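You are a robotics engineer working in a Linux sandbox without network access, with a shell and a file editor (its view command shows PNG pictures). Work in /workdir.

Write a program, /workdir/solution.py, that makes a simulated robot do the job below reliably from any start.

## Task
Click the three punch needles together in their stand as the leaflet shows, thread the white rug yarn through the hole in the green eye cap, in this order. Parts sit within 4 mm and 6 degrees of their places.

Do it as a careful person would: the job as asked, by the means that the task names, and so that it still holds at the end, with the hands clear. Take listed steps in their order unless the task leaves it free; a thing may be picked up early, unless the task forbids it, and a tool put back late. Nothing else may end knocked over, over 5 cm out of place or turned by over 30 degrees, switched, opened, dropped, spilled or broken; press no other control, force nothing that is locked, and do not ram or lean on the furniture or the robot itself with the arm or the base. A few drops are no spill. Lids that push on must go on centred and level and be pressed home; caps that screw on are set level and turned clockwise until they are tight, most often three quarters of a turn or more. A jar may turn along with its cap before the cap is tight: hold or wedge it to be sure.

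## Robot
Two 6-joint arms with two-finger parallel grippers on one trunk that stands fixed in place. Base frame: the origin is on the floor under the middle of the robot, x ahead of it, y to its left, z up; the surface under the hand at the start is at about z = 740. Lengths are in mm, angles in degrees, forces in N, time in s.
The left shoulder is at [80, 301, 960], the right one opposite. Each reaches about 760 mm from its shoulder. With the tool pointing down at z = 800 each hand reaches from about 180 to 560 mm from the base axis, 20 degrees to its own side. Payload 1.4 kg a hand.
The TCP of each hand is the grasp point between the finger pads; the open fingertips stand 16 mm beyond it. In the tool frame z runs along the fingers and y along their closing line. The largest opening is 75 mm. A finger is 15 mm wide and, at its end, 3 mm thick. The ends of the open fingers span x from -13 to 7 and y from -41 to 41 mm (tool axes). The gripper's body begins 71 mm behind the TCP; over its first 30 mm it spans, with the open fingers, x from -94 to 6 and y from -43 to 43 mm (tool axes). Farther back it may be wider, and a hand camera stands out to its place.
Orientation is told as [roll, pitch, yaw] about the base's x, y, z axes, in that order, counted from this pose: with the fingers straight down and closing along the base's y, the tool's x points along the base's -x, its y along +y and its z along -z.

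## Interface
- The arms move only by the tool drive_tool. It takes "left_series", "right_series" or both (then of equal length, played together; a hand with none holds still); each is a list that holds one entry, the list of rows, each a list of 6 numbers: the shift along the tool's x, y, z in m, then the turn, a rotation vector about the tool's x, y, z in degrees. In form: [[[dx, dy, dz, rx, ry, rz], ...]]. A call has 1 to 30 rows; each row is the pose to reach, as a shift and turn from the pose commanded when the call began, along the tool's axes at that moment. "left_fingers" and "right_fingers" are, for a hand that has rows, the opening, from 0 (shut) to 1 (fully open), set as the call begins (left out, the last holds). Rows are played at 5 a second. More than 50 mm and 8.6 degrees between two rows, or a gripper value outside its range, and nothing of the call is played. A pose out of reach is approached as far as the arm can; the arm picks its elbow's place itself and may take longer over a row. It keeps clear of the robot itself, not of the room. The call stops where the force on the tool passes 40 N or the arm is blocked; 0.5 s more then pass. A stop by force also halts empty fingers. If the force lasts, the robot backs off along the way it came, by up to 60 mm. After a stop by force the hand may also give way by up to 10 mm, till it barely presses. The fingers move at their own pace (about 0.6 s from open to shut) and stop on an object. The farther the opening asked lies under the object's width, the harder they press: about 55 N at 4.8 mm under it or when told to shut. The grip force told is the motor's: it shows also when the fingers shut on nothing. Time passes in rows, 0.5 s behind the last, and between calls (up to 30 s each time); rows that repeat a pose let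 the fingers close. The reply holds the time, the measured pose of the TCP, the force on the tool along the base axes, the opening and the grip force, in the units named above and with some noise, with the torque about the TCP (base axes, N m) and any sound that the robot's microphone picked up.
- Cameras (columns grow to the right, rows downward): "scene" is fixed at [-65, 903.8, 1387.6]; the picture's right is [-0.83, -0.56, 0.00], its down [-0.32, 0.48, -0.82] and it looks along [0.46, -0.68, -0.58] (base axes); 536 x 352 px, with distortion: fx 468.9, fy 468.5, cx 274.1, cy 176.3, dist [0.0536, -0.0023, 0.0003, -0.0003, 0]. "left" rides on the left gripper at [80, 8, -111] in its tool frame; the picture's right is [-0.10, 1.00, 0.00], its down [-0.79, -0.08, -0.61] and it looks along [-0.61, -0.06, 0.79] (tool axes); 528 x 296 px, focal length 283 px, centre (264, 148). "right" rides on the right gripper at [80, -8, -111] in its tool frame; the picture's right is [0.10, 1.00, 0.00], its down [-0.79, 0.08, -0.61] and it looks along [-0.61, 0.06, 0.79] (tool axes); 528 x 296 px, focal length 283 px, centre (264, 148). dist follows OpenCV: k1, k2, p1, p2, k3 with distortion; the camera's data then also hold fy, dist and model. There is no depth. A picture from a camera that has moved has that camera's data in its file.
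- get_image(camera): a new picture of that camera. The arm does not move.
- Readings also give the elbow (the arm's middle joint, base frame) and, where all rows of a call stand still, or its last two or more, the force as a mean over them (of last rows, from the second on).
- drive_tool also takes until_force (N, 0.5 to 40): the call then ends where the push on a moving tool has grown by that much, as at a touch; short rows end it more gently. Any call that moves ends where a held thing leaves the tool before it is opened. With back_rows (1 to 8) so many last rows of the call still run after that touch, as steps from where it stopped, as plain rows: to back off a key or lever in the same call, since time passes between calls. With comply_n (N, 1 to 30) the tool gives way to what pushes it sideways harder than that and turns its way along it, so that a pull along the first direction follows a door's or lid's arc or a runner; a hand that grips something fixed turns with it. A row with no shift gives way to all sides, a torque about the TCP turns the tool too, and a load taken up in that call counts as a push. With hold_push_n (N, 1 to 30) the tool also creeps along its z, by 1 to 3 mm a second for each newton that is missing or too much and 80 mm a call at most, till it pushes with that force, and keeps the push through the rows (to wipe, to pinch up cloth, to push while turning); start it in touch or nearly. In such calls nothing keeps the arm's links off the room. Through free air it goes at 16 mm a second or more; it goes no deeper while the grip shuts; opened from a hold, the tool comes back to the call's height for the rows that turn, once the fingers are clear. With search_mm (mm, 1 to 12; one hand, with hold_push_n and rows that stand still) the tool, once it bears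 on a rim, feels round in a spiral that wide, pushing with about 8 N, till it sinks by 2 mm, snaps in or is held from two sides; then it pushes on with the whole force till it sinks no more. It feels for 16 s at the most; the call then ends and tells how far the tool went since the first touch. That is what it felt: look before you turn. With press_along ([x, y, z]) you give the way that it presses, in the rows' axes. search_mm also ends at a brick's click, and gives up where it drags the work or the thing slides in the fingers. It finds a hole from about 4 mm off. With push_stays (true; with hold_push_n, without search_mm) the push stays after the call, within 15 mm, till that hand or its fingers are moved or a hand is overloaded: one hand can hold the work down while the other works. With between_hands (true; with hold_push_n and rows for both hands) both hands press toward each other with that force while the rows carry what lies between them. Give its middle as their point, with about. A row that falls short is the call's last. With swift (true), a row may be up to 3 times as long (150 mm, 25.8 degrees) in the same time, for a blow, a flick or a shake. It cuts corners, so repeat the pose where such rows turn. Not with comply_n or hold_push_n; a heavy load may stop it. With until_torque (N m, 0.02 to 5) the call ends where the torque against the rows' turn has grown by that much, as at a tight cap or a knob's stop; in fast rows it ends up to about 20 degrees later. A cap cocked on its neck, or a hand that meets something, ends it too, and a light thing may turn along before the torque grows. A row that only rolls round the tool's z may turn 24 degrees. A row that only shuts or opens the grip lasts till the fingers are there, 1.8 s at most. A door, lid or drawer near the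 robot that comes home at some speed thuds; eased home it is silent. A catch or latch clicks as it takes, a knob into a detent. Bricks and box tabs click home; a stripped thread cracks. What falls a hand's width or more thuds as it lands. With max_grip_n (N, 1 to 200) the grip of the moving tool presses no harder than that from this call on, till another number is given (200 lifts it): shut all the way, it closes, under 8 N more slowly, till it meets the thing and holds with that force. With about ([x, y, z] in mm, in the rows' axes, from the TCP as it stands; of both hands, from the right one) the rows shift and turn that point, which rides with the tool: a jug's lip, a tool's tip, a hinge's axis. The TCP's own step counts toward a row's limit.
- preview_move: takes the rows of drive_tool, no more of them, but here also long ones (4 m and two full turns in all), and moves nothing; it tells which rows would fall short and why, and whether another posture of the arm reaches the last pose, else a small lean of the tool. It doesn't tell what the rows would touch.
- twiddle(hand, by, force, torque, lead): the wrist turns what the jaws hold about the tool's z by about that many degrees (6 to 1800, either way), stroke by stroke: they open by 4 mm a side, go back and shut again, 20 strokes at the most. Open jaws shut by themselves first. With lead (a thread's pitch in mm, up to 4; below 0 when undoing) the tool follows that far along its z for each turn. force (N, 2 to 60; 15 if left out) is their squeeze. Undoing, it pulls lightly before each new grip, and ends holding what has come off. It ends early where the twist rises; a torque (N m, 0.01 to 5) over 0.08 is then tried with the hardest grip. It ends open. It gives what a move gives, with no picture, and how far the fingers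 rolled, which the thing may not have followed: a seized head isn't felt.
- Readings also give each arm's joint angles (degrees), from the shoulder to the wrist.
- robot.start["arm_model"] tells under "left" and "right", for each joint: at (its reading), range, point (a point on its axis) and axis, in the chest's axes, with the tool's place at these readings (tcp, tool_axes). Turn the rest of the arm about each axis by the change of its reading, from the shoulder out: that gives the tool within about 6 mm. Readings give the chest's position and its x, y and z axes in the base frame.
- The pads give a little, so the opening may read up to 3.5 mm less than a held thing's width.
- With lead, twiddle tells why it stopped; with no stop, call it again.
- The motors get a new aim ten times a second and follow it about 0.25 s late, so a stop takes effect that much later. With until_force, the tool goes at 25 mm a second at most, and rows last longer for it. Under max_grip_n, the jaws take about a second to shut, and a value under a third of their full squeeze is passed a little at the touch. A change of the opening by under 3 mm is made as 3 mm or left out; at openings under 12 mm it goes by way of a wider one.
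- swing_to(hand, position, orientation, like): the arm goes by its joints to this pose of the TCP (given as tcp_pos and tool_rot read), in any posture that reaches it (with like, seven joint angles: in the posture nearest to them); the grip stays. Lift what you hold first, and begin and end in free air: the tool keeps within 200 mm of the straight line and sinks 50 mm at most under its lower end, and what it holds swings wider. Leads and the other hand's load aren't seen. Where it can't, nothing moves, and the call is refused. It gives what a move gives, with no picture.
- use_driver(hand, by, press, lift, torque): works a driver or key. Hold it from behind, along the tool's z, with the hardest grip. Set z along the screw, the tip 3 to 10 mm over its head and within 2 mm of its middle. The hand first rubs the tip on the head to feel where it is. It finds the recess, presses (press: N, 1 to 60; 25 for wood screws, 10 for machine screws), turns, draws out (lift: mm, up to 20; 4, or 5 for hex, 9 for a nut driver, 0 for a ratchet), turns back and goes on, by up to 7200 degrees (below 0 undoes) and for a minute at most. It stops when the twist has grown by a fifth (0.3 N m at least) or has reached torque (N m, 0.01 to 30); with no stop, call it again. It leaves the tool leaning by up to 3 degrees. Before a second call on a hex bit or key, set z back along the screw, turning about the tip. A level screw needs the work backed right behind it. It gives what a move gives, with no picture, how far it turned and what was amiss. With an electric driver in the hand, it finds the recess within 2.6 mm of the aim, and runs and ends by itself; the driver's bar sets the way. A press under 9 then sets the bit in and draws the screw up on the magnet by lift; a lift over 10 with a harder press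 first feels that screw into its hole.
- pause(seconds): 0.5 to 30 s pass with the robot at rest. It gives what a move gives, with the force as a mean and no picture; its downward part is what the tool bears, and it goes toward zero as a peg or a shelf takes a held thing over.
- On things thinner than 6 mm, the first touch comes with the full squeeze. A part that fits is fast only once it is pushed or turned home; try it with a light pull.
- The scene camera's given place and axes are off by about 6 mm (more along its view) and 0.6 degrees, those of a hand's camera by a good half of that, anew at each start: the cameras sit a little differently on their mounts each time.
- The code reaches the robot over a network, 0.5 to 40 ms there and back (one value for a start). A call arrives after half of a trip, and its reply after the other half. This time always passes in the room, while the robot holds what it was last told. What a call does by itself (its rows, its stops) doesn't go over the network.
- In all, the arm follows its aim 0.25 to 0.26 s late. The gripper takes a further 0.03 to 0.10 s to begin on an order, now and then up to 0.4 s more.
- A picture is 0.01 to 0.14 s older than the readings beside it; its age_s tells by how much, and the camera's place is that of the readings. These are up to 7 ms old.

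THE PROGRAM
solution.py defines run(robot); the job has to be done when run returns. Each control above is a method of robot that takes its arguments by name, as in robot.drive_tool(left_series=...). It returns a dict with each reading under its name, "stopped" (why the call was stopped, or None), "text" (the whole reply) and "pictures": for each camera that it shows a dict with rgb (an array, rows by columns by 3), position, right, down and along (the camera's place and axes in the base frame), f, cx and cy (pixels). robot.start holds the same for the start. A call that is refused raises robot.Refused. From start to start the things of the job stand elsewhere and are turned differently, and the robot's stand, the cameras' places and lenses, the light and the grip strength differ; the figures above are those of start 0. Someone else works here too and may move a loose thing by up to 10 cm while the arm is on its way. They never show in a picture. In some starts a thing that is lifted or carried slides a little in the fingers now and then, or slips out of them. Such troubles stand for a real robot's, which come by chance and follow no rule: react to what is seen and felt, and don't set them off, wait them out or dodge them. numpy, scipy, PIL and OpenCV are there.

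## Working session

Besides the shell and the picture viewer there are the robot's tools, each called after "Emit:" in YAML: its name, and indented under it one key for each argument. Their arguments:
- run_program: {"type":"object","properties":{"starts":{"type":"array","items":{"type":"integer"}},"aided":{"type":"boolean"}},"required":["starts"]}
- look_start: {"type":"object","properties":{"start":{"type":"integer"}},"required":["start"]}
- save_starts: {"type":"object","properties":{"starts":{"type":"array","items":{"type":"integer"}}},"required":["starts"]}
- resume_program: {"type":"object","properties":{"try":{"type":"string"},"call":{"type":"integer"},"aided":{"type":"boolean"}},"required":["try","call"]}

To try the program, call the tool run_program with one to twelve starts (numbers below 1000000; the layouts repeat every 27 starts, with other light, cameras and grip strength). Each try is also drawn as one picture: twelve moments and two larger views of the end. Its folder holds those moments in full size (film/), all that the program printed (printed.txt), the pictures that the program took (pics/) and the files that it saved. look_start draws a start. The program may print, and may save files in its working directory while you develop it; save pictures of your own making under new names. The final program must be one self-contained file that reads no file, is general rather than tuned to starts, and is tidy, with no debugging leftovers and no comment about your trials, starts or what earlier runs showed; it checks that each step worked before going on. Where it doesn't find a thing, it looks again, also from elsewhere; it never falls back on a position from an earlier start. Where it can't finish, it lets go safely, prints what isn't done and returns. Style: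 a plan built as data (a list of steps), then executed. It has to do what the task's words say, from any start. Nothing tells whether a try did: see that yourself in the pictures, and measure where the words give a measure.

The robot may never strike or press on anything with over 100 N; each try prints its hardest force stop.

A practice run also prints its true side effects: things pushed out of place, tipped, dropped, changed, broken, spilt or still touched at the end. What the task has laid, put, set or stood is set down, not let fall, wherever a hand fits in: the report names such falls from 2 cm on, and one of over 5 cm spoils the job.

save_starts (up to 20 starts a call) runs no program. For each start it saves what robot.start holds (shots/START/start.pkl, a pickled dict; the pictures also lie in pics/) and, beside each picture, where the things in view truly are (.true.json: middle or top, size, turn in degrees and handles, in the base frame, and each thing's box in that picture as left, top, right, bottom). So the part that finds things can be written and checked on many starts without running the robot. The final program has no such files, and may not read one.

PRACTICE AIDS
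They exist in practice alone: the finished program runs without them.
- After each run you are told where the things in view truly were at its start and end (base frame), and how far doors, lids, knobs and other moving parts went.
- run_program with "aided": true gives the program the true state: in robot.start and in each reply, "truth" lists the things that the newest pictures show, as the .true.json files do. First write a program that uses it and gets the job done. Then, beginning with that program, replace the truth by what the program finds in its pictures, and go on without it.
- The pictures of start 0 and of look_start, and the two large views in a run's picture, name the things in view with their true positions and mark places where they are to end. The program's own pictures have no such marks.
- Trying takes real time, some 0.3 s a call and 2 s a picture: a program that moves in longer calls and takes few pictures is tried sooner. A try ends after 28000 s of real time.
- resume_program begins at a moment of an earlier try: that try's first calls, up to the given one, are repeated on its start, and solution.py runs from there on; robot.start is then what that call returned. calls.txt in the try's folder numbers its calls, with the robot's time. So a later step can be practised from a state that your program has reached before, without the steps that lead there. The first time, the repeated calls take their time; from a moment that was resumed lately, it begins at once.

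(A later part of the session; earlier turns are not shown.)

```bash
cd /workdir && cat src/p7_cell.py src/p9_grasps.py
```

```text
# ---------------------------------------------------------------- the work place: arms, cameras and what is known

PARK = np.array([-55.0, -10, 110, 70, 90, 0])
UNSURVEYED = [Box(at(700, 200, TABLE), np.array([1100, 1600, 170])),
              Box(pose(about(1, -54), [740, 200, 873]), np.array([440, 800, 60])),
              Box(at(900, 200, 880), np.array([300, 800, 280]))]


class Cell:
    def __init__(self, robot):
        self.robot = robot
        first = {name: Picture(data, name) for name, data in robot.start["pictures"].items()}
        self.belief = Belief(first["scene"].told, {})
        self.arms = {hand: Arm(robot, hand, self.belief) for hand in HANDS}
        self.told_mounts = {hand: inverse(self.arms[hand].told) @ first[hand].told for hand in HANDS}
        self.belief.mounts.update(self.told_mounts)
        self.furniture = {"unsurveyed": UNSURVEYED}
        self.rng = np.random.default_rng(0)

    @property
    def postures(self):
        return {hand: arm.q for hand, arm in self.arms.items()}

    def known(self):
        return [name for name in THINGS if name in self.belief.frames]

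    def place(self, name):
        return self.belief.place(name, self.postures)

    def parent(self, name):
        return self.belief.frames[name][0]

    def held_by(self, hand):
        return [name for name in self.known() if self.parent(name) == hand]

    def shapes(self, skip=()):
        """The things and the furniture, as obstacles."""
        things = [THINGS[name].shape(self.place(name)) for name in self.known() if name not in skip]
        return things + [shape for name, shapes in self.furniture.items() if name not in skip for shape in shapes]

    def arm_shapes(self, hand):
        arm = self.arms[hand]
        return arm_shapes(hand, arm.q, arm.tool, arm.gap)

    def obstacles(self, hand, skip=(), alone=False):
        return self.shapes([*skip, *self.held_by(hand)]) + ([] if alone else self.arm_shapes(OTHER[hand]))

    def hand_balls(self, hand):
        """The gripper and what it holds."""
        balls = [gripper_balls(hand, self.arms[hand].gap)]
        balls += [part_balls(THINGS[name], self.belief.relative(name)) for name in self.held_by(hand)]
        return np.vstack(balls)

    def rooms(self, hand, q, obstacles, balls, reach):
        """How far each ball of the hand and the arm stays from the table, the trunk and the obstacles."""
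        links, radii = link_balls(hand, q)
        points = np.concatenate([carry(self.belief.tool(hand, q), balls[:, :3]), links], -2)
        radii = np.concatenate([balls[:, 3], radii])
        rooms = np.minimum(clearance(points, radii, obstacles, reach), points[..., 2] - radii - TABLE)
        rooms[..., -1] = np.minimum(rooms[..., -1], 2 * body_room(hand, q, balls))
        return rooms

    def room(self, hand, q, obstacles, balls=None, reach=40.0):
        return self.rooms(hand, q, obstacles, self.hand_balls(hand) if balls is None else balls, reach).min(-1)

    def route(self, hand, goal, margin=22.0):
        """Postures that lead an arm to goal by straight joint moves, or None."""
        arm, obstacles, balls = self.arms[hand], self.obstacles(hand), self.hand_balls(hand)
        ends = np.array([arm.q, goal])
        tight = self.room(hand, ends, obstacles, balls)

        def free(a, b):
            way = np.linspace(a, b, 4 + int(np.abs(a - b) @ [0.5, 0.5, 0.4, 0.25, 0.2, 0.1]))
            gone = np.abs(way[:, None] - ends) @ [1, 1, 0.8, 0.5, 0.4, 0.2]
            needed = np.minimum(margin, (np.minimum(0.8 * tight, tight) - 0.5 + 0.7 * gone).min(-1))
            return np.all(self.room(hand, way, obstacles, balls, margin + 1) >= needed)

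        if free(*ends):
            return [goal]
        tools = self.belief.tool(hand, ends)
        lifts = self.rng.uniform([-120, -60, 30], [30, 60, 220], (30, 1, 3))
        mixed = ends[0] + self.rng.uniform(-0.1, 1.1, (120, 6)) * (ends[1] - ends[0])
        extra = np.vstack([arm.joints_for(shifted(tools, lifts)).reshape(-1, 6),
                           mixed + self.rng.normal([0, -20, 0, 5, 0, 0], [8, 18, 20, 20, 12, 10], (120, 6))])
        extra = extra[joint_room(extra) > 2]
        nodes = np.vstack([ends, extra[self.room(hand, extra, obstacles, balls, margin + 6) > margin + 5]])
        costs, checked = norm((nodes[:, None] - nodes) * [1, 1, 1, 0.7, 0.6, 0.4]) + 8, set()
        for _ in range(150):
            previous = dijkstra(costs, indices=0, return_predecessors=True)[1]
            if previous[1] < 0:
                break
            chain = [1]
            while chain[0] != 0:
                chain.insert(0, previous[chain[0]])
            for a, b in zip(chain, chain[1:]):
                if (a, b) not in checked and not free(nodes[a], nodes[b]):
                    costs[a, b] = costs[b, a] = 0
                    break
                checked.add((a, b))
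            else:
                return list(nodes[chain[1:]])
        return None

    def go(self, hand, goal, pace=32.0):
        """Take an arm to a posture round everything that is known."""
        if np.abs(goal - self.arms[hand].q).max() < 0.5:
            return
        stations = self.route(hand, goal) or self.route(hand, goal, 10.0)
        if stations is None:
            raise Trouble(f"no free way for the {hand} arm")
        self.arms[hand].swing(stations, pace)

    def park(self, hand):
        if np.abs(self.arms[hand].q - PARK).max() > 3:
            self.go(hand, PARK)

    def snap(self, camera):
        picture = Picture(self.robot.get_image(camera=camera)["pictures"][camera], camera)
        if camera in HANDS:
            self.arms[camera].sharpen(picture.told @ inverse(self.told_mounts[camera]))
            picture.gap = self.arms[camera].gap
        picture.postures = self.postures
        self.situate(picture)
        return picture

    def situate(self, picture):
        picture.place = self.belief.camera(picture)
        if picture.camera in HANDS:
            picture.screens = gripper_screens(self.belief.mounts[picture.camera], picture.gap)

    def viewpoints(self, hand, targets, distances, slants, count=1500, margin=25.0):
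        """Random free postures in which a hand's camera has a target in the clear upper middle of its view."""
        draw = self.rng.uniform
        slant = np.radians(draw(*slants, count))[:, None]
        ways = heading(draw(0, 360, count)) * np.sin(slant) - UP * np.cos(slant)
        aims = np.atleast_2d(targets)[self.rng.integers(len(np.atleast_2d(targets)), size=count)]
        cameras = pose(frame_along(ways) @ about(2, draw(0, 360, count)) @ about(0, -11),
                       aims - ways * draw(*distances, count)[:, None])
        q = self.arms[hand].joints_for(cameras @ inverse(self.belief.mounts[hand]))
        q = q[joint_room(q) > 6]
        q = q[self.room(hand, q, self.obstacles(hand), reach=margin + 1) > margin]
        return q, self.belief.tool(hand, q) @ self.belief.mounts[hand]

    def sight(self, picture, name, doubt, shapes):
        """Look for a thing's outline in a picture near where it is believed to be."""
        thing, guess = THINGS[name], self.belief.place(name, picture.postures)
        distance = norm(picture.local(pos(guess)))
        width = np.clip(2 + 2.5 * math.sqrt(np.trace(doubt[:3, :3]) / 2) * picture.f[0] / distance, 3, 8)
        floor = np.diag(np.square([0.7, 0.7, 0.7, 0.7, 0.7, 0.7]))
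        place, (edges,) = fit_outline(lambda place, span: [thing.trace(picture, place, span, shapes)], guess,
                                      np.linalg.inv(3 * doubt + floor), (width, max(width / 2, 2.5), 2))
        return Sighting(edges, place)

    def sightings(self, picture, names=None):
        """What a picture confirms of the known things, and which it should show but does not."""
        known = self.known()
        places = {name: self.belief.place(name, picture.postures) for name in known}
        names = [name for name in names or known
                 if picture.shows(carry(places[name], THINGS[name].middles()), -15).any()
                 and norm(picture.local(pos(places[name]))) < 650]
        found, missed, other_hand = {}, [], OTHER[picture.camera]
        fixed = self.furniture.get("point block", []) + arm_shapes(
            other_hand, picture.postures[other_hand], self.belief.place(other_hand, picture.postures), self.arms[other_hand].gap)
        for name, doubt in self.belief.doubts(picture, names).items():
            shapes = [THINGS[other].shape(places[other]) for other in known if other != name]
            sighting = self.sight(picture, name, doubt, shapes + fixed)
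            r = sighting.residuals(inverse(picture.place) @ places[name])
            surprise = r @ np.linalg.solve(sighting.root @ doubt @ sighting.root.T + np.eye(6), r)
            if sighting.hits >= max(10, 0.45 * sighting.looked) and surprise < 40:
                found[name] = sighting
            elif sighting.looked >= 20:
                missed.append(name)
        return found, missed

    def look(self, hand):
        """Take a picture and learn from it; it keeps the names of what it found and missed."""
        picture = self.snap(hand)
        picture.found, picture.missed = self.sightings(picture)
        self.belief.absorb([(picture, picture.found)])
        return picture
# ---------------------------------------------------------------- choosing how to take a part

FINGER_TIP = np.array([[5.6, 0, 15], [-8.1, 0, 15]])
HOVER = 50.0


@dataclass
class Grip:
    """How a kind of part is held."""
    width: float
    opening: float
    pad: tuple  # where its axis crosses the finger pads, in the tool frame
    middle: float  # the place on its axis that is held
    floor: float  # the fingertips stay above this place on its axis
    pitches: tuple  # angles between the fingers and its downward axis
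    seated: float  # height of its origin over the origin of what it sits on


GRIPS = {"point": Grip(15.5, 34, (0, 0, 10.5), 0, -5, (-65, -60, -55, -50, -45, -30, -15, 0, 15, 30, 50, 55, 60, 65), 7),
         "handle": Grip(19.6, 44, (-1.5, 0, 8), 1.5, -30, (-90, -80, -70, -60, -52, -30, 0, 30, 52, 60, 70, 80, 90), 52),
         "cap": Grip(24, 44, (-1.3, 0, 10), 0, -5, (-60, -50, -40, -30, -20, -10, 0, 10, 20, 30, 40, 50), 44.5)}


def hold_for(kind, pitch):
    """A part's pose in the tool frame when it is held at a pitch."""
    grip, R = GRIPS[kind], about(1, 180 + pitch)
    along = max(grip.middle, grip.floor - ((FINGER_TIP - grip.pad) @ R[:, 2]).min())
    return pose(R, grip.pad - along * R[:, 2])


def rolled(place, degrees):
    return place @ pose(about(2, degrees), np.zeros(3))


def support_of(name):
    part = PARTS[name]
    return {"point": "stand", "handle": f"{part.colour} point", "cap": f"{part.colour} handle"}[part.kind]


def seat_on_support(name):
    part = PARTS[name]
    return at(*(HOLES[part.colour] if part.kind == "point" else (0, 0)), GRIPS[part.kind].seated)


def ease(cell, hand, tools, opening, skip, firm=()):
    """From 0 (impossible) to 1, how easily an arm comes straight down to each tool pose; and its postures over them."""
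    q = cell.arms[hand].joints_for(shifted(tools, np.array([0, HOVER / 2, HOVER])[:, None, None] * UP))
    score = np.clip(joint_room(q).min(0) / 16 - 0.1, 0, 1) * (np.abs(q[0] - q[2]).max(-1) < 40)
    balls = gripper_balls(hand, opening)
    wanted = np.concatenate([np.clip(2.4 - 0.08 * balls[:, 2], 1.2, 10), np.full(12, 20)])
    solid = [THINGS[name].shape(cell.place(name)) for name in firm]
    loose = cell.obstacles(hand, [*skip, *firm], alone=True)
    for level in q:
        live = score > 0
        if live.any():
            rooms = cell.rooms(hand, level[live], solid, balls, 21) / wanted
            score[live] = np.minimum(score[live], 1.4 * rooms.min(-1) - 0.4)
        live = score > 0
        if live.any():
            links, radii = link_balls(hand, level[live])
            points = np.concatenate([carry(cell.belief.tool(hand, level[live]), balls[:, :3]), links], -2)
            rooms = clearance(points, np.concatenate([balls[:, 3], radii]), loose, 26) / (wanted + 5)
            score[live] = np.minimum(score[live], rooms.min(-1) + 0.1)
    return np.maximum(score, 0), q[2]


@dataclass
class Grasp:
    hand: str
    pitch: float
    roll: float  # of the hand round the part's axis
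    score: float


def seat_options(cell, hand, name, hold, rolls):
    seat = cell.place(support_of(name)) @ seat_on_support(name)
    return ease(cell, hand, rolled(seat, rolls) @ inverse(hold), GRIPS[PARTS[name].kind].opening, [name], ["stand"])


def pick_options(cell, hand, name, place, hold, rolls):
    tools = rolled(place, rolls) @ inverse(hold)
    score, q = ease(cell, hand, tools, GRIPS[PARTS[name].kind].opening, [name])
    return score * np.clip(1 - 2 * np.abs(tools[:, 2, 1]), 0, 1), q


def plan_grasps(cell, name, hands=HANDS):
    """The grasps that serve both to pick a part up and to seat it, the best first."""
    kind, place, grasps = PARTS[name].kind, cell.place(name), []
    rolls = np.arange(0.0, 360, 10)
    for hand, pitch in itertools.product(hands, GRIPS[kind].pitches):
        hold = hold_for(kind, pitch)
        picks = pick_options(cell, hand, name, place, hold, rolls)[0]
        if picks.max() > 0:
            seats = seat_options(cell, hand, name, hold, rolls)[0]
            seats = np.maximum(seats, np.roll(seats, 18)) if kind == "cap" else seats.max()
            scores = np.minimum(picks, seats) + 0.2 * picks * seats
            grasps += [Grasp(hand, pitch, roll, score) for roll, score in zip(rolls, scores) if score > 0]
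    return sorted(grasps, key=lambda grasp: -grasp.score)
```

```bash
cd /workdir && cat src/p8_a_furniture.py src/p8_survey.py
```

```text
# ---------------------------------------------------------------- the furniture, seen in plan

PLAN_STEP, PLAN_CORNER = 2.5, np.array([180.0, -520.0])
PLAN = np.stack(np.meshgrid(np.arange(PLAN_CORNER[0], 960, PLAN_STEP), np.arange(PLAN_CORNER[1], 760, PLAN_STEP)), -1)
REST_SIZE, PEG_TOP, PEG_SPACING = np.array([160.0, 60.0, 10.0]), 21.0, 50.0
LEAFLET_WIDTH, LEAFLET_LENGTH, LEAFLET_LEAN = 420.0, 328.0, 36.0


def plan_points(height):
    return np.concatenate([PLAN, np.full(PLAN.shape[:2] + (1,), height)], -1)


def in_plan(picture, image, height, shapes=()):
    """An image of a picture laid onto a level, and how much each cell of it counts."""
    points = plan_points(height)
    coarse = points[1::3, 1::3]
    seen = picture.shows(coarse, 3)
    seen[seen] = ~hidden_by(shapes, pos(picture.place), coarse[seen])
    way = pos(picture.place) - coarse
    weight = cv2.erode(seen.astype(np.float32), np.ones((3, 3))) * np.clip(350 * way[..., 2] / norm(way) ** 2, 0, 1) ** 3
    return lookup(image, picture.project(points)), cv2.resize(weight.astype(np.float32), PLAN.shape[1::-1])


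def paleness(picture):
    """From 0 for wood to 1 for what is white or grey."""
    rgb = cv2.GaussianBlur(picture.rgb, (0, 0), 1.0)
    warmth = (rgb[..., 0] - rgb[..., 2]) / (rgb.max(-1) + 25)
    wood = np.percentile(warmth[rgb.max(-1) > 90], 80)
    return np.clip(2.2 - 3 * warmth / max(wood, 0.25), 0, 1) * np.clip(rgb.max(-1) / 30 - 2, 0, 1)


def pale_plan(pictures, height):
    """From -1 where some picture shows wood to 1 where all show something pale; 0 where none shows anything."""
    total = weights = 0
    for picture in pictures:
        pale, weight = in_plan(picture, paleness(picture), height)
        weight = weight * (2.5 - 1.5 * pale)
        total, weights = total + weight * (2 * pale - 1), weights + weight
    return total / (weights + 0.02)


def edge_plan(pictures, height, shapes):
    """Where the pictures agree on edges at a level, by their doubled angle, and on dark dots."""
    total = weights = 0
    for picture in pictures:
        shade, weight = in_plan(picture, np.log(picture.rgb[..., 1] + 15), height, shapes)
        gx, gy = (cv2.Sobel(shade, cv2.CV_32F, k, 1 - k, scale=1 / 4) for k in (1, 0))
        power = gx**2 + gy**2 + 0.15**2
        dots = np.clip(cv2.morphologyEx(shade, cv2.MORPH_BLACKHAT, np.ones((5, 5))), 0, 1)
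        total = total + weight[..., None] * np.dstack([(gx**2 - gy**2) / power, 2 * gx * gy / power, dots])
        weights = weights + weight[..., None]
    return cv2.GaussianBlur(total / (weights + 0.15), (0, 0), 0.7)


def polish(score, start, sizes, rng):
    """Climb from start to better values by random steps; score rates many values at once."""
    best = np.array(start, float)
    for scale in (1, 0.7, 0.5, 0.3, 0.2):
        trials = best + rng.normal(size=(40, len(best))) * sizes * scale * (np.arange(40) > 0)[:, None]
        scores = score(trials)
        best = trials[scores.argmax()]
    return best, scores.max()


def match_plan(maps, points, weights, yaws, rng, allowed=True):
    """The level pose at which a pattern of points, with weights(yaw) for each map, fits best, and its score."""
    reach = int(norm(points).max() / PLAN_STEP) + 2
    best = (-math.inf,)
    for yaw in yaws:
        kernel = np.zeros((2 * reach + 1, 2 * reach + 1, maps.shape[2]), np.float32)
        columns, rows = np.round(points @ about(2, yaw)[:2, :2].T / PLAN_STEP).astype(int).T + reach
        np.add.at(kernel, (rows, columns), weights(yaw))
        fit = sum(cv2.filter2D(maps[..., k], -1, kernel[..., k], borderType=cv2.BORDER_CONSTANT)
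                  for k in range(maps.shape[2])) * allowed
        best = max(best, (fit.max(), *PLAN.reshape(-1, 2)[fit.argmax()], yaw))

    def score(trials):
        spots = points @ np.swapaxes(about(2, trials[:, 2])[:, :2, :2], 1, 2) + trials[:, None, :2]
        values = lookup(maps, (spots - PLAN_CORNER) / PLAN_STEP).reshape(len(trials), len(points), -1)
        return np.sum(values * weights(best[3]), (1, 2))

    (x, y, yaw), fit = polish(score, best[1:], [2, 2, 1.5], rng)
    return pose(about(2, yaw), [x, y, TABLE]), fit


def spot_leaflet(pictures, rng):
    """The middle of the leaflet's foot, with x pointing behind it: pale inside its corners, wood outside."""
    across, back = (grid.ravel() for grid in np.meshgrid(np.arange(-235.0, 236, 5), np.arange(-27.5, 30, 5)))
    inside = (back > 0) & (np.abs(across) < LEAFLET_WIDTH / 2)
    weight = np.where(inside, 1, -1) * np.where(np.abs(np.abs(across) - LEAFLET_WIDTH / 2) < 26, 3, 1) / (8 + np.abs(back))
    return match_plan(pale_plan(pictures, TABLE)[..., None], np.column_stack([back, across]),
                      lambda yaw: weight[:, None] / np.abs(weight).sum(), range(-60, 61, 3), rng, PLAN[..., 0] > 450)


def leaflet_shapes(foot):
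    sheet = foot @ pose(about(1, LEAFLET_LEAN), np.zeros(3))
    return [Box(sheet @ at(15, 0, LEAFLET_LENGTH / 2), np.array([36, LEAFLET_WIDTH + 16, LEAFLET_LENGTH + 12])),
            Box(foot @ at(120, 0, 0), np.array([220, LEAFLET_WIDTH + 16, 40]))]


def spot_board(pictures, size, dotted, shapes, rng):
    """A wooden board by the edges of its top and the row of dots on it."""
    sides = [(np.linspace(-length / 2, length / 2, int(length / 3)), side * width / 2, k)
             for k, (length, width) in enumerate((size[:2], size[1::-1])) for side in (-1, 1)]
    rim = np.array([((a, b), (b, a))[k] + (90 * (1 - k),) for run, b, k in sides for a in run])
    dots = np.array([(x, 0) for x in (-PEG_SPACING, 0, PEG_SPACING)])

    def weights(yaw):
        edges = heading(2 * (rim[:, 2] + yaw)) * (1 + (rim[:, 2:] == 0))
        return np.vstack([edges / np.sum(norm(edges)), np.tile([0, 0, dotted / 3], (3, 1))])

    allowed = np.min([shape.distance(plan_points(TABLE + 5)) for shape in shapes], 0) > 15
    maps = edge_plan(pictures, TABLE + size[2], shapes)
    return match_plan(maps, np.vstack([rim[:, :2], dots]), weights, range(0, 180, 3), rng, allowed)


def spot_skein(pictures, shapes):
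    """A box round the thickest pale patch that stands on the table."""
    pale = np.minimum(pale_plan(pictures, TABLE + 35), pale_plan(pictures, TABLE + 50)) > 0
    pale &= np.min([shape.distance(plan_points(TABLE + 35)) for shape in shapes], 0) > 12
    count, labels, stats, _ = cv2.connectedComponentsWithStats(cv2.morphologyEx(pale.astype(np.uint8), cv2.MORPH_OPEN, np.ones((9, 9))))
    floor = pale_plan(pictures, TABLE)
    best, score = None, 0
    for k in range(1, count):
        if 3000 < stats[k, 4] * PLAN_STEP**2 < 25000:
            grown = [cv2.dilate((labels == k).astype(np.uint8), np.ones((n, n))) > 0 for n in (13, 25)]
            wood = np.mean(floor[grown[1] & ~grown[0]] < -0.3)
            if wood > max(score, 0.35):
                best, score = k, wood
    if best is None:
        return None
    (x, y), (length, width), yaw = cv2.minAreaRect(PLAN[labels == best].astype(np.float32))
    return Box(pose(about(2, yaw), [x, y, TABLE + 36]), np.array([length + 12, width + 12, 76]))


def spot_furniture(cell, pictures):
    """Find what the arms must keep off; what is not made out stays out of the list."""
    furniture, solid = {}, [STAND.shape(cell.place("stand"))]
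    foot, fit = spot_leaflet(pictures, cell.rng)
    furniture["leaflet"] = leaflet_shapes(foot)
    solid += furniture["leaflet"]
    skein = spot_skein(pictures, solid)
    if skein:
        furniture["skein"] = [skein]
        solid.append(skein)
    place, fit2 = spot_board(pictures, BLOCK_SIZE, 1.0, solid, cell.rng)
    furniture["point block"] = [Box(place @ at(z=BLOCK_SIZE[2] / 2), BLOCK_SIZE + [2, 2, 0])]
    solid += furniture["point block"]
    place, fit3 = spot_board(pictures, REST_SIZE, 0.0, solid, cell.rng)
    furniture["handle rest"] = [Box(place @ at(z=REST_SIZE[2] / 2), REST_SIZE + [2, 2, 0])]
    furniture["handle rest"] += [Rod(carry(place, [x, 0, 0]), carry(place, [x, 0, PEG_TOP - 5]), 6)
                                 for x in (-PEG_SPACING, 0, PEG_SPACING)]
    cell.fits = fit, fit2, fit3
    return furniture
# ---------------------------------------------------------------- surveying the table

WORK_AREA = np.array(list(itertools.product(np.arange(230.0, 800, 30), np.arange(-430.0, 700, 30), [TABLE])))
MIDDLE = np.array([450.0, 180, STAND_TOP])


def view_worth(cameras, points):
    """How well each camera pose would show each point, from 0 to 1."""
    local = carry(inverse(cameras), points)
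    across, down = (np.moveaxis(local[..., :2] / np.maximum(local[..., 2:], 1), -1, 0))
    clear = (np.abs(across) < 0.88) & (down > -0.48) & (down < np.clip(0.6 * np.abs(across) - 0.15, 0, 0.4))
    steep = (pos(cameras)[:, None, 2] - points[:, 2]) / norm(local)
    return clear * np.clip(380 / norm(local), 0, 1) ** 2 * np.clip(2.2 * steep - 0.9, 0, 1)


def sweep(cell, hand, points, wants, count, distances=(300, 430)):
    """Take pictures from the postures that best show the wanted points; wants is used up as they are seen."""
    q, cameras = cell.viewpoints(hand, points, distances, (0, 45), 5000)
    worth, chosen = view_worth(cameras, points), []
    for _ in range(count):
        apart = [np.minimum(1, 0.3 + norm(q[:, 3:] - q[k, 3:]) / 90) * (norm(pos(cameras) - pos(cameras[k])) > 60)
                 for k in chosen]
        chosen.append(np.argmax(worth @ wants * np.min(apart + [np.ones(len(q))], 0)))
        wants *= 1 - 0.7 * worth[chosen[-1]]
    pictures = []
    while chosen:
        nearest = min(chosen, key=lambda k: norm(q[k] - cell.arms[hand].q))
        chosen.remove(nearest)
        cell.go(hand, q[nearest])
        pictures.append(cell.snap(hand))
    return pictures


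def fit_mount(pictures, guess):
    """Where a camera sits on its gripper, from the outline of the fingers."""
    told = [picture.place for picture in pictures]
    for picture in pictures:
        picture.place, picture.screens = np.eye(4), []
    seams = {round(picture.gap): finger_seam(picture.gap) for picture in pictures}

    def trace(place, span):
        return [Edges(picture, place, [seams[round(picture.gap)]], span) for picture in pictures]

    tool, _ = fit_outline(trace, inverse(guess), information(3, 3, 4, 0.4, 0.4, 0.4) * len(pictures) / 2,
                          (14, 10, 6, 4, 2.5, 2))
    for picture, place in zip(pictures, told):
        picture.place = place
    return inverse(tool)


def spot_stand(picture):
    """The stand's sighting in a picture that shows all three rings, however far off the camera's place is."""
    rings, eye, best = [], pos(picture.place), None
    for colour in COLOURS:
        spots = [(picture.on_level(centre, STAND_TOP), area) for centre, area in picture.blobs(colour)]
        rings.append([spot for spot, area in spots if 300 < true_area(picture, spot, area) < 1500])
    for red, blue, green in itertools.product(*rings):
        if abs(norm(green - red) - 150) < 35 and norm((red + green) / 2 - blue) < 12:
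            middle = eye + (blue - eye) * 150 / norm(green - red)
            guess = pose(about(2, bearing(green - red)), middle) @ at(y=-HOLES["blue"][1])
            place, (edges,) = fit_outline(lambda place, span: [STAND.trace(picture, place, span)], guess,
                                          information(10, 10, 15, 5, 5, 5), (6, 5, 3, 2))
            sighting = Sighting(edges, place)
            if sighting.hits > max(70, 0.6 * sighting.looked) and (best is None or sighting.hits > best.hits):
                best = sighting
    return best


def true_area(picture, spot, pixels):
    """The area square to the line of sight of so many pixels at a spot."""
    local = picture.local(spot)
    return pixels * local[2] ** 3 / norm(local) / picture.f[0] ** 2


def level(place, height):
    """The upright pose nearest to a place, at a height."""
    return pose(about(2, bearing(rot(place)[:, 0])), [*pos(place)[:2], height])


def resting_poses(part):
    """The ways a part may stand, lie or lean on the table or hang on the point block."""
    tilts = {"point": (90, 76, 106), "handle": (93, 82, 103), "cap": (90, 135)}[part.kind]
    axes = [heading(h) * math.sin(math.radians(t)) + UP * math.cos(math.radians(t))
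            for t in tilts for h in range(0, 360, 12 if part.kind != "cap" else 30)]
    poses = pose(frame_along(np.array(axes)), np.zeros(3))
    poses[:, 2, 3] = TABLE - part.lowest(poses)
    heights = [-part.stages[0, 0]] + [BLOCK_SIZE[2] + 7] * (part.kind == "point")
    return np.array([*(at(z=TABLE + height) for height in heights), *poses])


def colour_match(part, places, pictures):
    """For each place, the matching less the mismatching area of the part's colours, and the area in view."""
    gain, area, views = np.zeros(len(places)), np.zeros(len(places)), 1e-9
    for picture in pictures:
        weight = min(1, 350 / norm(picture.local(pos(places[0])))) ** 2
        views += weight
        for drum in part.drums:
            points, areas = drum.patches()
            points, areas = carry(places, points), areas @ np.swapaxes(rot(places), -1, -2)
            facing = np.maximum(np.sum(areas * unit(pos(picture.place) - points), -1), 0) * weight
            facing *= picture.shows(points[0].mean(0))
            gain += np.sum(facing * (picture.sample(drum.colour, points) - (0.2 if drum.colour == "grey" else 0.4)), -1)
            area += facing.sum(-1)
    return gain / views, area / views


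def best_pose(part, picture, pixel, pictures, rng):
    """The resting pose of a part behind a pixel that best explains the colours, with its gain and area."""
    places = resting_poses(part)
    places[:, :3, 3] = picture.on_level(np.tile(pixel, (len(places), 1)), places[:, 2, 3])
    gain, area = colour_match(part, places, pictures)
    if part.kind == "cap":
        gain[1:] -= 40
    results = []
    for k in np.argsort(-gain)[:1 if part.kind == "cap" else 3]:
        place = places[k]
        for size in (1, 0.6, 0.35):
            jitter = rng.normal(size=(30, 3)) * size * (np.arange(30) > 0)[:, None]
            trials = pose(about(2, 6 * jitter[:, 2]) @ rot(place), pos(place) + jitter * [2.5, 2.5, 0])
            gains, areas = colour_match(part, trials, pictures)
            place = trials[gains.argmax()]
        results.append((gains.max() - 40 * (part.kind == "cap" and k > 0), areas[gains.argmax()], place))
    return max(results, key=lambda result: result[0])


def spot_parts(cell, pictures, names):
    """Search the pictures for loose parts; gives the place of each that is found."""
    taken = [name for name in cell.known() if name not in names]
    shapes = [THINGS[name].shape(cell.place(name)) for name in taken] + cell.furniture.get("point block", [])
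    found = {}
    for colour in {PARTS[name].colour for name in names}:
        own = [THINGS[name].shape(cell.place(name)) for name in taken if THINGS[name].colour in (colour, "")]
        blobs = [(area, picture, centre) for picture in pictures for centre, area in picture.blobs(colour)]
        tried, offers = [], []
        for area, picture, centre in sorted(blobs, key=lambda blob: -blob[0]):
            spots = picture.on_level(np.tile(centre, (4, 1)), TABLE + np.array([9.0, 20, 34, 47]))
            if (not 90 < true_area(picture, spots[0], area) < 900 or norm(spots[0] - pos(picture.place)) > 750
                    or any(norm(spots - spot).min() < 9 for spot in tried) or any(s.distance(spots).min() < 3 for s in own)):
                continue
            views = [[view for view in pictures if view.shows(spot, 6)
                      and not hidden_by(shapes, pos(view.place), spot[None])[0]] for spot in spots]
            around = np.array([(0, 0, 0), *(4 * heading(np.arange(0, 360, 60)))])
            support = [np.mean([view.sample(colour, spot + around).max() for view in seen] or [0])
                       for spot, seen in zip(spots, views)]
            if max(support) < 0.55:
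                continue
            k = int(np.argmax(np.array(support) - [0, 0.05, 0.1, 0.1]))
            tried.append(spots[k])
            near = sorted(views[k], key=lambda view: norm(view.local(spots[k])))[:5]
            fits = {kind: best_pose(PARTS[f"{colour} {kind}"], picture, centre, near, cell.rng) for kind in KINDS}
            for kind, (gain, seen_area, guess) in fits.items():
                if f"{colour} {kind}" in names and gain > 0.75 * max(fit[0] for fit in fits.values()) and gain > 0.12 * seen_area:
                    place, share = refine_part(PARTS[f"{colour} {kind}"], guess, near, shapes)
                    offers.append((share + gain / seen_area, f"{colour} {kind}", place, share))
        for _, name, place, share in sorted(offers, key=lambda offer: -offer[0]):
            apart = all(norm(pos(place) - pos(other)) > 10 for other in found.values())
            if name not in found and share > 0.45 and apart:
                found[name] = place
    return found


def refine_part(part, guess, pictures, shapes):
    """Fit a part's outline in several pictures; gives its place and the share of its outline that is seen."""
    place, traced = fit_outline(lambda place, span: [part.trace(view, place, span, shapes) for view in pictures],
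                                guess, information(3, 3, 3, 5, 5, 1), (4, 3, 2))
    return place, sum(edges.hits(place) for edges in traced) / max(20, sum(edges.looked for edges in traced))


def resting(part, place, tolerance=3.0):
    """A place set onto the table where it nearly lies flat there, with the spread of its errors."""
    axis = rot(place)[:, 2]
    tilt = 0 if part.kind == "cap" else {"point": 90, "handle": 92.5}[part.kind]
    if abs(angle_between(axis, UP) - tilt) < (12 if part.kind == "cap" else 5):
        flat = pose(frame_along(heading(bearing(axis)) * math.sin(math.radians(tilt)) + UP * math.cos(math.radians(tilt))),
                    [*pos(place)[:2], TABLE + {"point": 8, "handle": 13, "cap": 6.5}[part.kind]])
        if abs(flat[2, 3] - place[2, 3]) < tolerance:
            return flat, (3, 3, 0.3, 0.3, 0.3, 0.01) if part.kind == "cap" else (3, 0.3, 3, 0.7, 4, 0.01)
    return pose(frame_along(axis), pos(place)), (3, 3, 3, 4, 4, 0.01)


def calibrate(cell, pictures):
    """Find the stand and the parts in the survey's pictures, and with them the errors of the arms."""
    belief = cell.belief
    for hand in HANDS:
        belief.mounts[hand] = fit_mount([picture for picture in pictures if picture.camera == hand], belief.mounts[hand])
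    for picture in pictures:
        cell.situate(picture)
    fresh = belief.mean.copy(), belief.cov.copy()
    views = [(picture, {"stand": sighting}) for picture in pictures if (sighting := spot_stand(picture))]
    stand = level(views[0][0].place @ views[0][1]["stand"].relative, STAND_TOP)
    belief.put("stand", stand, (60, 60, 0.2, 0.1, 0.1, 15))
    belief.absorb(views, 1.5, 6)
    for _ in range(2):
        for picture in pictures:
            cell.situate(picture)
        for name, place in spot_parts(cell, pictures, list(PARTS)).items():
            belief.put(name, *resting(PARTS[name], place, 5))
        views = [(picture, cell.sightings(picture)[0]) for picture in pictures]
        size = len(fresh[0])
        belief.mean[:size], belief.cov[:size, :], belief.cov[:, :size] = fresh[0], 0, 0
        belief.cov[:size, :size] = fresh[1]
        belief.put("stand", level(cell.place("stand"), STAND_TOP), (20, 20, 0.2, 0.1, 0.1, 5))
        for name in set(cell.known()) & set(PARTS):
            belief.loosen(name, np.where(np.diag(belief.cov)[belief.slots[name]] > 4, 8, 0))
        belief.absorb(views, 1.2, 6)
    return views


def take_survey(cell):
    for hand in HANDS:
        cell.park(hand)
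    x, y, _ = WORK_AREA.T
    wants = np.where((x < 740) & (y > -320) & (y < 640), 1, 0.3)
    pictures = []
    for hand in HANDS:
        wants = np.maximum(wants, 1.5 * (norm((WORK_AREA - MIDDLE)[:, :2]) < 160))
        for opening, count in ((FULL_GAP, 2), (0, 5 if hand == "left" else 4)):
            cell.arms[hand].set_fingers(opening)
            pictures += sweep(cell, hand, WORK_AREA, wants, count)
        cell.park(hand)
    return pictures
```

```bash
cd /workdir && cat build.py dev/rec.py dev/exp2.py dev/load.py dev/t_find.py dev/t_furn.py dev/t_plan.py truth.py; ls runs; ls runs/018*; ls start0 start0/pics
```

```text
import glob,sys,re
def source(upto=None):
    return '\n\n'.join(open(f).read().rstrip('\n')+'\n' for f in sorted(glob.glob('/workdir/src/p*.py')))
if __name__=='__main__':
    src=source()
    open('/workdir/N.py','w').write(src)
    if len(sys.argv)>1 and sys.argv[1]=='final': open('/workdir/solution.py','w').write(src)
    elif len(sys.argv)>1: open('/workdir/solution.py','w').write(src+'\n\n'+open('/workdir/dev/rec.py').read()+'\n\n'+'\n\n'.join(open(f).read() for f in sys.argv[1:]))
import pickle,sys,time,traceback
sys.path.insert(0,'/workdir/dev')
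class Recorder:
    """Logs every call and reply to rec.pkl."""
    def __init__(self,robot):
        self._r=robot;self.start=robot.start;self.Refused=robot.Refused;self._f=open('rec.pkl','wb');self.n=0
        pickle.dump(('start',{},dict(robot.start)),self._f)
    def __getattr__(self,name):
        def call(**kw):
            r=getattr(self._r,name)(**kw);self.n+=1;self.last=r
            pickle.dump((name,kw,dict(r)),self._f);self._f.flush();return r
        return call
LOG=[None]
def log(*a):
    if LOG[0] is None: LOG[0]=open('log.txt','w')
    with np.printoptions(precision=2,suppress=True,linewidth=220): print(*a,file=LOG[0],flush=True)
class Pick(pickle.Pickler):
    def persistent_id(self,o):
        if isinstance(o,type) and globals().get(o.__name__) is o and o.__module__==Cell.__module__: return 'class:'+o.__name__
        if isinstance(o,Recorder): return 'robot'
class Unpick(pickle.Unpickler):
    def persistent_load(self,k): return self.robot if k=='robot' else globals()[k[6:]]
def checkpoint(cell,name,extra=None):
    with open(f'ck_{name}.pkl','wb') as f: Pick(f).dump((cell.robot.n,cell,extra))
    log('checkpoint',name,'call',cell.robot.n)
def restore(robot,path):
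    u=Unpick(open(path,'rb'));u.robot=robot;n,cell,extra=u.load()
    if robot is not None: robot.n=n
    return cell,extra
def tname(n): return 'needle stand' if n=='stand' else n.replace(' point',' needle point').replace(' handle',' needle handle').replace(' cap',' eye cap')
def centre_of(name,T):
    if name=='stand': return carry(T,[0,0,-23])
    st=THINGS[name].stages;return carry(T,[0,0,(st[:,0].min()+st[:,1].max())/2])
def overlay(cell,p,scale=2):
    im=cv2.resize(np.clip(p.rgb,0,255).astype(np.uint8),None,fx=scale,fy=scale,interpolation=cv2.INTER_CUBIC)
    for n in cell.known():
        T=cell.belief.place(n,p.postures)
        P=np.vstack([d.outline(carry(inverse(T),pos(p.place)))[0] for d in THINGS[n].drums]);P=carry(T,P);P=P[p.shows(P)]
        for u in p.project(P): cv2.circle(im,tuple(int(x) for x in np.round((u+.5)*scale-.5)),0,(255,255,0) if n in p.found else (255,0,255),-1)
    return im[...,::-1]
SHOT=[0]
def shot(cell,p,tag=''):
    SHOT[0]+=1;cv2.imwrite(f'o{SHOT[0]:03d}_{tag}.png',overlay(cell,p))
def tr(cell,*names):
    T={t['name']:t for t in cell.robot.last.get('truth',[])}
    return {n:(T[tname(n)]['centre'],T[tname(n)]['tilt'],T[tname(n)]['yaw']) for n in names if tname(n) in T}
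def peek(cell,hand,name,tag):
    before=cell.place(name);p=cell.look(hand);shot(cell,p,tag)
    T=tr(cell,name,'stand');off=centre_of('stand',cell.place('stand'))-[514,172,763]
    log(tag,len(p.found),name in p.found,'missed',p.missed,'moved',offset_of(before,cell.place(name)),'bel',centre_of(name,cell.place(name))-off,round(float(angle_between(cell.place(name)[:3,2],UP))),T.get(name))
    return p
def inspect(cell,hand,name):
    q,cams=cell.viewpoints(hand,pos(cell.place(name)),(170,210),(0,25),1500)
    cell.go(hand,q[np.argmin(norm(q-cell.arms[hand].q))]);return peek(cell,hand,name,'inspect')
def pick(cell,name,g):
    hand,arm,kind=g.hand,cell.arms[g.hand],PARTS[name].kind;grip=GRIPS[kind];hold=hold_for(kind,g.pitch)
    def target(h=0): return shifted(rolled(cell.place(name),g.roll)@inverse(hold),h*UP)
    arm.set_fingers(grip.opening)
    cell.go(hand,arm.joints_for(target(HOVER)));peek(cell,hand,name,'hover')
    arm.slide(target(8));peek(cell,hand,name,'low');arm.slide(target(1),free=False);peek(cell,hand,name,'at');arm.settle(target(0),grip.pad,1.0)
    log('off',offset_of(target(0),arm.tool),'force',arm.force)
    arm.set_fingers(0);arm.hold_still(2);log('gap',arm.gap)
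    rel=inverse(arm.tool)@rolled(cell.place(name),g.roll);log('rel-hold',offset_of(hold,rel))
    ax=rot(rel)[:,2];rel=pose(about(1,math.degrees(math.atan2(ax[0],ax[2]))),pos(rel)*[1,0,1])
    cell.belief.put(name,rel,(1,.4,1,.7,3,.01),hand)
    arm.slide(shifted(arm.tool,HOVER*UP));peek(cell,hand,name,'lifted');log('in hand',offset_of(hold,cell.belief.relative(name)))

def extra(arm): return [l for l in arm.text.split('\n') if not any(l.startswith(p) for p in ('left_','right_','time','chest','left joints','right joints'))]
def seat(cell,name,hand,err=(0,0,0)):
    arm,kind=cell.arms[hand],PARTS[name].kind;rolls=np.arange(0.,360,10)
    sc,q=seat_options(cell,hand,name,cell.belief.relative(name),rolls);sc=ndimage.uniform_filter1d(sc,3,mode='wrap')*(sc>0);roll=rolls[sc.argmax()];log('seat',sc.max(),roll,q[sc.argmax()])
    def target(h=0): return shifted(rolled(cell.place(support_of(name))@seat_on_support(name),roll)@inverse(cell.belief.relative(name)),h*UP+err)
    def mouth(): return carry(cell.belief.relative(name),[0,0,PARTS[name].stages[0,0]])
    def state(tag): log(tag,'is',-arm.miss(target(0),mouth()),'f',arm.force,'lead',arm.aim-arm.motor,extra(arm))
    enter={'point':NEEDLE[PARTS[name].colour],'handle':10,'cap':7}[kind]
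    cell.go(hand,arm.joints_for(target(enter+25)));peek(cell,hand,name,'over')
    arm.slide(target(enter+7));peek(cell,hand,name,'near');arm.settle(target(enter+4),mouth(),.8);peek(cell,hand,name,'near2');arm.settle(target(enter+4),mouth(),.8);state('hover')
    checkpoint(cell,kind,(name,hand,roll))
    if kind=='point':
        arm.slide(target(5),free=False,pace=6);state('down')
    else:
      for k in range(14):
        h=-arm.miss(target(0),mouth())[2];arm.creep(target(h-2),mouth());state('creep')
        if arm.force[2]>5: break
      for F in (5,5,8,8,11,11,14,14,18,18,22,22,26,26,10,5,2,0):
        arm.lean(F,target(0),mouth());state(f'lean{F}')
        if F in (8,18,26): p=cell.snap(hand);shot(cell,p,'pressed');log(tr(cell,name,support_of(name),'stand'))
    arm.set_fingers(GRIPS[kind].opening);state('open')
    cell.belief.put(name,seat_on_support(name),(.5,.5,2,.5,.5,.01),support_of(name))
    arm.slide(shifted(arm.tool,HOVER*UP));peek(cell,hand,name,'done');inspect(cell,hand,name);log('seated at',pos(cell.belief.relative(name)))
def run(robot):
    robot=Recorder(robot);cell,_=restore(robot,'/workdir/runs/013_start0/ck_survey.pkl')
    try:
        for name in ('blue point','blue handle','blue cap'):
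            log('=====',name);inspect(cell,'left',name);G=plan_grasps(cell,name);log(G[:1]);pick(cell,name,G[0]);seat(cell,name,G[0].hand)
    except Exception: log(traceback.format_exc());print(traceback.format_exc()[-300:])
import sys;sys.path.insert(0,'/workdir');sys.path.insert(0,'/workdir/dev')
from N import *
import pickle
np.set_printoptions(precision=2,suppress=True,linewidth=220)
def records(d):
    f=open(f'/workdir/runs/{d}/rec.pkl','rb')
    while True:
        try: yield pickle.load(f)
        except Exception: return
import truth as TR,time
class Still:
    def __init__(self,d): self.start=next(records(d))[2]
def load_survey(d):
    cell=Cell(Still(d));pics=[]
    for D in pickle.load(open(f'/workdir/runs/{d}/survey.pkl','rb')):
        p=Picture.__new__(Picture);p.__dict__.update(D);p.rgb=p.rgb.astype(np.float32);pics.append(p)
    return cell,pics
def tname(n): return 'needle stand' if n=='stand' else n.replace(' point',' needle point').replace(' handle',' needle handle').replace(' cap',' eye cap')
def centre_of(name,T):
    if name=='stand': return carry(T,[0,0,-23])
    st=THINGS[name].stages;return carry(T,[0,0,(st[:,0].min()+st[:,1].max())/2])
def draw(cell,p,names=None,scale=2,edges=True):
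    im=cv2.resize(np.clip(p.rgb,0,255).astype(np.uint8),None,fx=scale,fy=scale,interpolation=cv2.INTER_CUBIC)
    for n in names or cell.known():
        T=cell.belief.place(n,p.postures)
        P=np.vstack([d.outline(carry(inverse(T),pos(p.place)))[0] for d in THINGS[n].drums]);P=carry(T,P);P=P[p.shows(P)]
        for u in p.project(P): cv2.circle(im,tuple(int(x) for x in np.round((u+.5)*scale-.5)),0,(255,255,0) if n in p.found else (255,0,255),-1)
    return im[...,::-1]
from load import *
import plot
def one(d):
    s=int(d.split('start')[1])%27;cell,pics=load_survey(d);t=time.time();views=calibrate(cell,pics);T=TR.truth(s);out=[f'{d} {time.time()-t:.0f}s']
    for p,f in views: p.found=f
    for n in THINGS:
        if n not in cell.known(): out.append(n+' MISSING');continue
        P=cell.place(n);e=centre_of(n,P)-T[tname(n)]['centre']
        out.append(f"{n[0]+n[-3:]}{np.round(e,1).tolist()} t{angle_between(P[:3,2],UP)-T[tname(n)]['tilt']:.0f} v{sum(n in f for _,f in views)}")
    plot.grid([draw(cell,p,scale=1) for p in pics],3,f'/workdir/v/f{s}.png')
    pickle.dump((cell.belief,[p.place for p in pics]),open(f'/workdir/runs/{d}/belief.pkl','wb'))
    return ' | '.join(out)
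if __name__=='__main__':
    from multiprocessing import Pool
    for o in Pool(2).imap(one,[a.split('/')[-1] for a in sys.argv[1:]]): print(o)
from load import *
import plot
def one(d):
    s=int(d.split('start')[1])%27;cell,pics=load_survey(d);T=TR.truth(s)
    B,pl=pickle.load(open(f'/workdir/runs/{d}/belief.pkl','rb'));cell.belief=B
    for p,c in zip(pics,pl): cell.situate(p);p.place=c
    t=time.time();F=spot_furniture(cell,pics);out=[f'{d} {time.time()-t:.0f}s',str(np.round(cell.fits,2))]
    off=centre_of('stand',cell.place('stand'))-T['needle stand']['centre']
    for n,tn in (('leaflet','needle leaflet'),('skein','rug wool skein'),('point block','point block'),('handle rest','handle rest')):
        if n not in F: out.append(n+' MISSING');continue
        b=F[n][0];c=pos(b.place)-off
        if n=='leaflet': c=carry(b.place,[-15,0,0])-off
        out.append(f"{n} {np.round(c-T[tn]['centre'])[:2]} y{wrap(bearing(b.place[:3,0])-T[tn]['yaw'],90):.0f} {np.round(b.size[:2]) if n=='skein' else ''}" if tn in T else f'{n} at {c.round()}')
    ims=[np.dstack([pale_plan(pics,TABLE)*127+128]*3),np.dstack([pale_plan(pics,TABLE+35)*127+128]*3),edge_plan(pics,780,[])*[127,127,255]+[128,128,0],edge_plan(pics,750,[])*[127,127,255]+[128,128,0]]
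    im=np.hstack(ims).clip(0,255).astype(np.uint8)
    for k,n in ((0,'leaflet'),(1,'skein'),(2,'point block'),(3,'handle rest')):
        if n in F:
            b=F[n][-1 if k==0 else 0];P=carry(b.place,np.array([[-1,-1,0],[1,-1,0],[1,1,0],[-1,1,0]])*(b.size+8)/2)[:,:2]
            cv2.polylines(im,[np.round((P-PLAN_CORNER)/PLAN_STEP+[k*PLAN.shape[1],0]).astype(np.int32)],True,(0,0,255))
    cv2.imwrite(f'/workdir/v/g{s}.png',im)
    return ' | '.join(out)
if __name__=='__main__':
    from multiprocessing import Pool
    for o in Pool(2).imap(one,[a.split('/')[-1] for a in sys.argv[1:]]): print(o)
from load import *
def loaded(d):
    cell,pics=load_survey(d)
    B,pl=pickle.load(open(f'/workdir/runs/{d}/belief.pkl','rb'));cell.belief=B
    for a in cell.arms.values(): a.belief=B
    for p,c in zip(pics,pl): cell.situate(p);p.place=c
    cell.furniture=spot_furniture(cell,pics);return cell,pics
if __name__=='__main__':
  for d in sys.argv[1:]:
    d=d.split('/')[-1];cell,pics=loaded(d);print(d,pos(cell.place('stand')),bearing(cell.place('stand')[:3,0]))
    for k in KINDS:
      for c in ('blue','red','green'):
        n=f'{c} {k}'
        if n not in cell.known(): print(n,'missing')
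        else:
          t=time.time();G=plan_grasps(cell,n);P=cell.place(n)
          print(n,pos(P).round(),round(bearing(P[:3,2])),f'{time.time()-t:.1f}s',[(g.hand[0],g.pitch,int(g.roll),round(float(g.score),2)) for g in G[:5]])
        cell.belief.put(n,seat_on_support(n),[.3]*6,support_of(n))
import json,pickle,numpy as np
def truth(s):
    T={}
    for c in ['scene','left','right']:
        for t in json.load(open(f'/workdir/shots/{s}/pics/000_{c}.true.json'))['things']:
            T.setdefault(t['name'],t)
    return T
def start(s): return pickle.load(open(f'/workdir/shots/{s}/start.pkl','rb'))
002_start1
004_start0
005_start1
005_start2
006_start2
007_start0
007_start18
007_start22
007_start5
007_start6
007_start9
008_start0
009_start0
009_start1
010_start0
010_start1
011_start0
011_start1
011_start12
011_start16
011_start20
011_start23
011_start3
011_start7
012_start0
013_start0
014_start0
015_start0
016_start0
017_start0
018_start0
calls.txt
ck_handle.pkl
ck_point.pkl
film
film.png
log.txt
o001_inspect.png
o002_hover.png
o003_low.png
o004_at.png
o005_lifted.png
o006_over.png
o007_near.png
o008_near2.png
o009_done.png
o010_inspect.png
o011_inspect.png
o012_hover.png
o013_low.png
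o014_at.png
o015_lifted.png
o016_over.png
o017_near.png
o018_near2.png
o019_pressed.png
o020_pressed.png
pics
printed.txt
rec.pkl
solution.py
start0:
pics

start0/pics:
000_left.json
000_left.png
000_right.json
000_right.png
000_scene.json
000_scene.png
```

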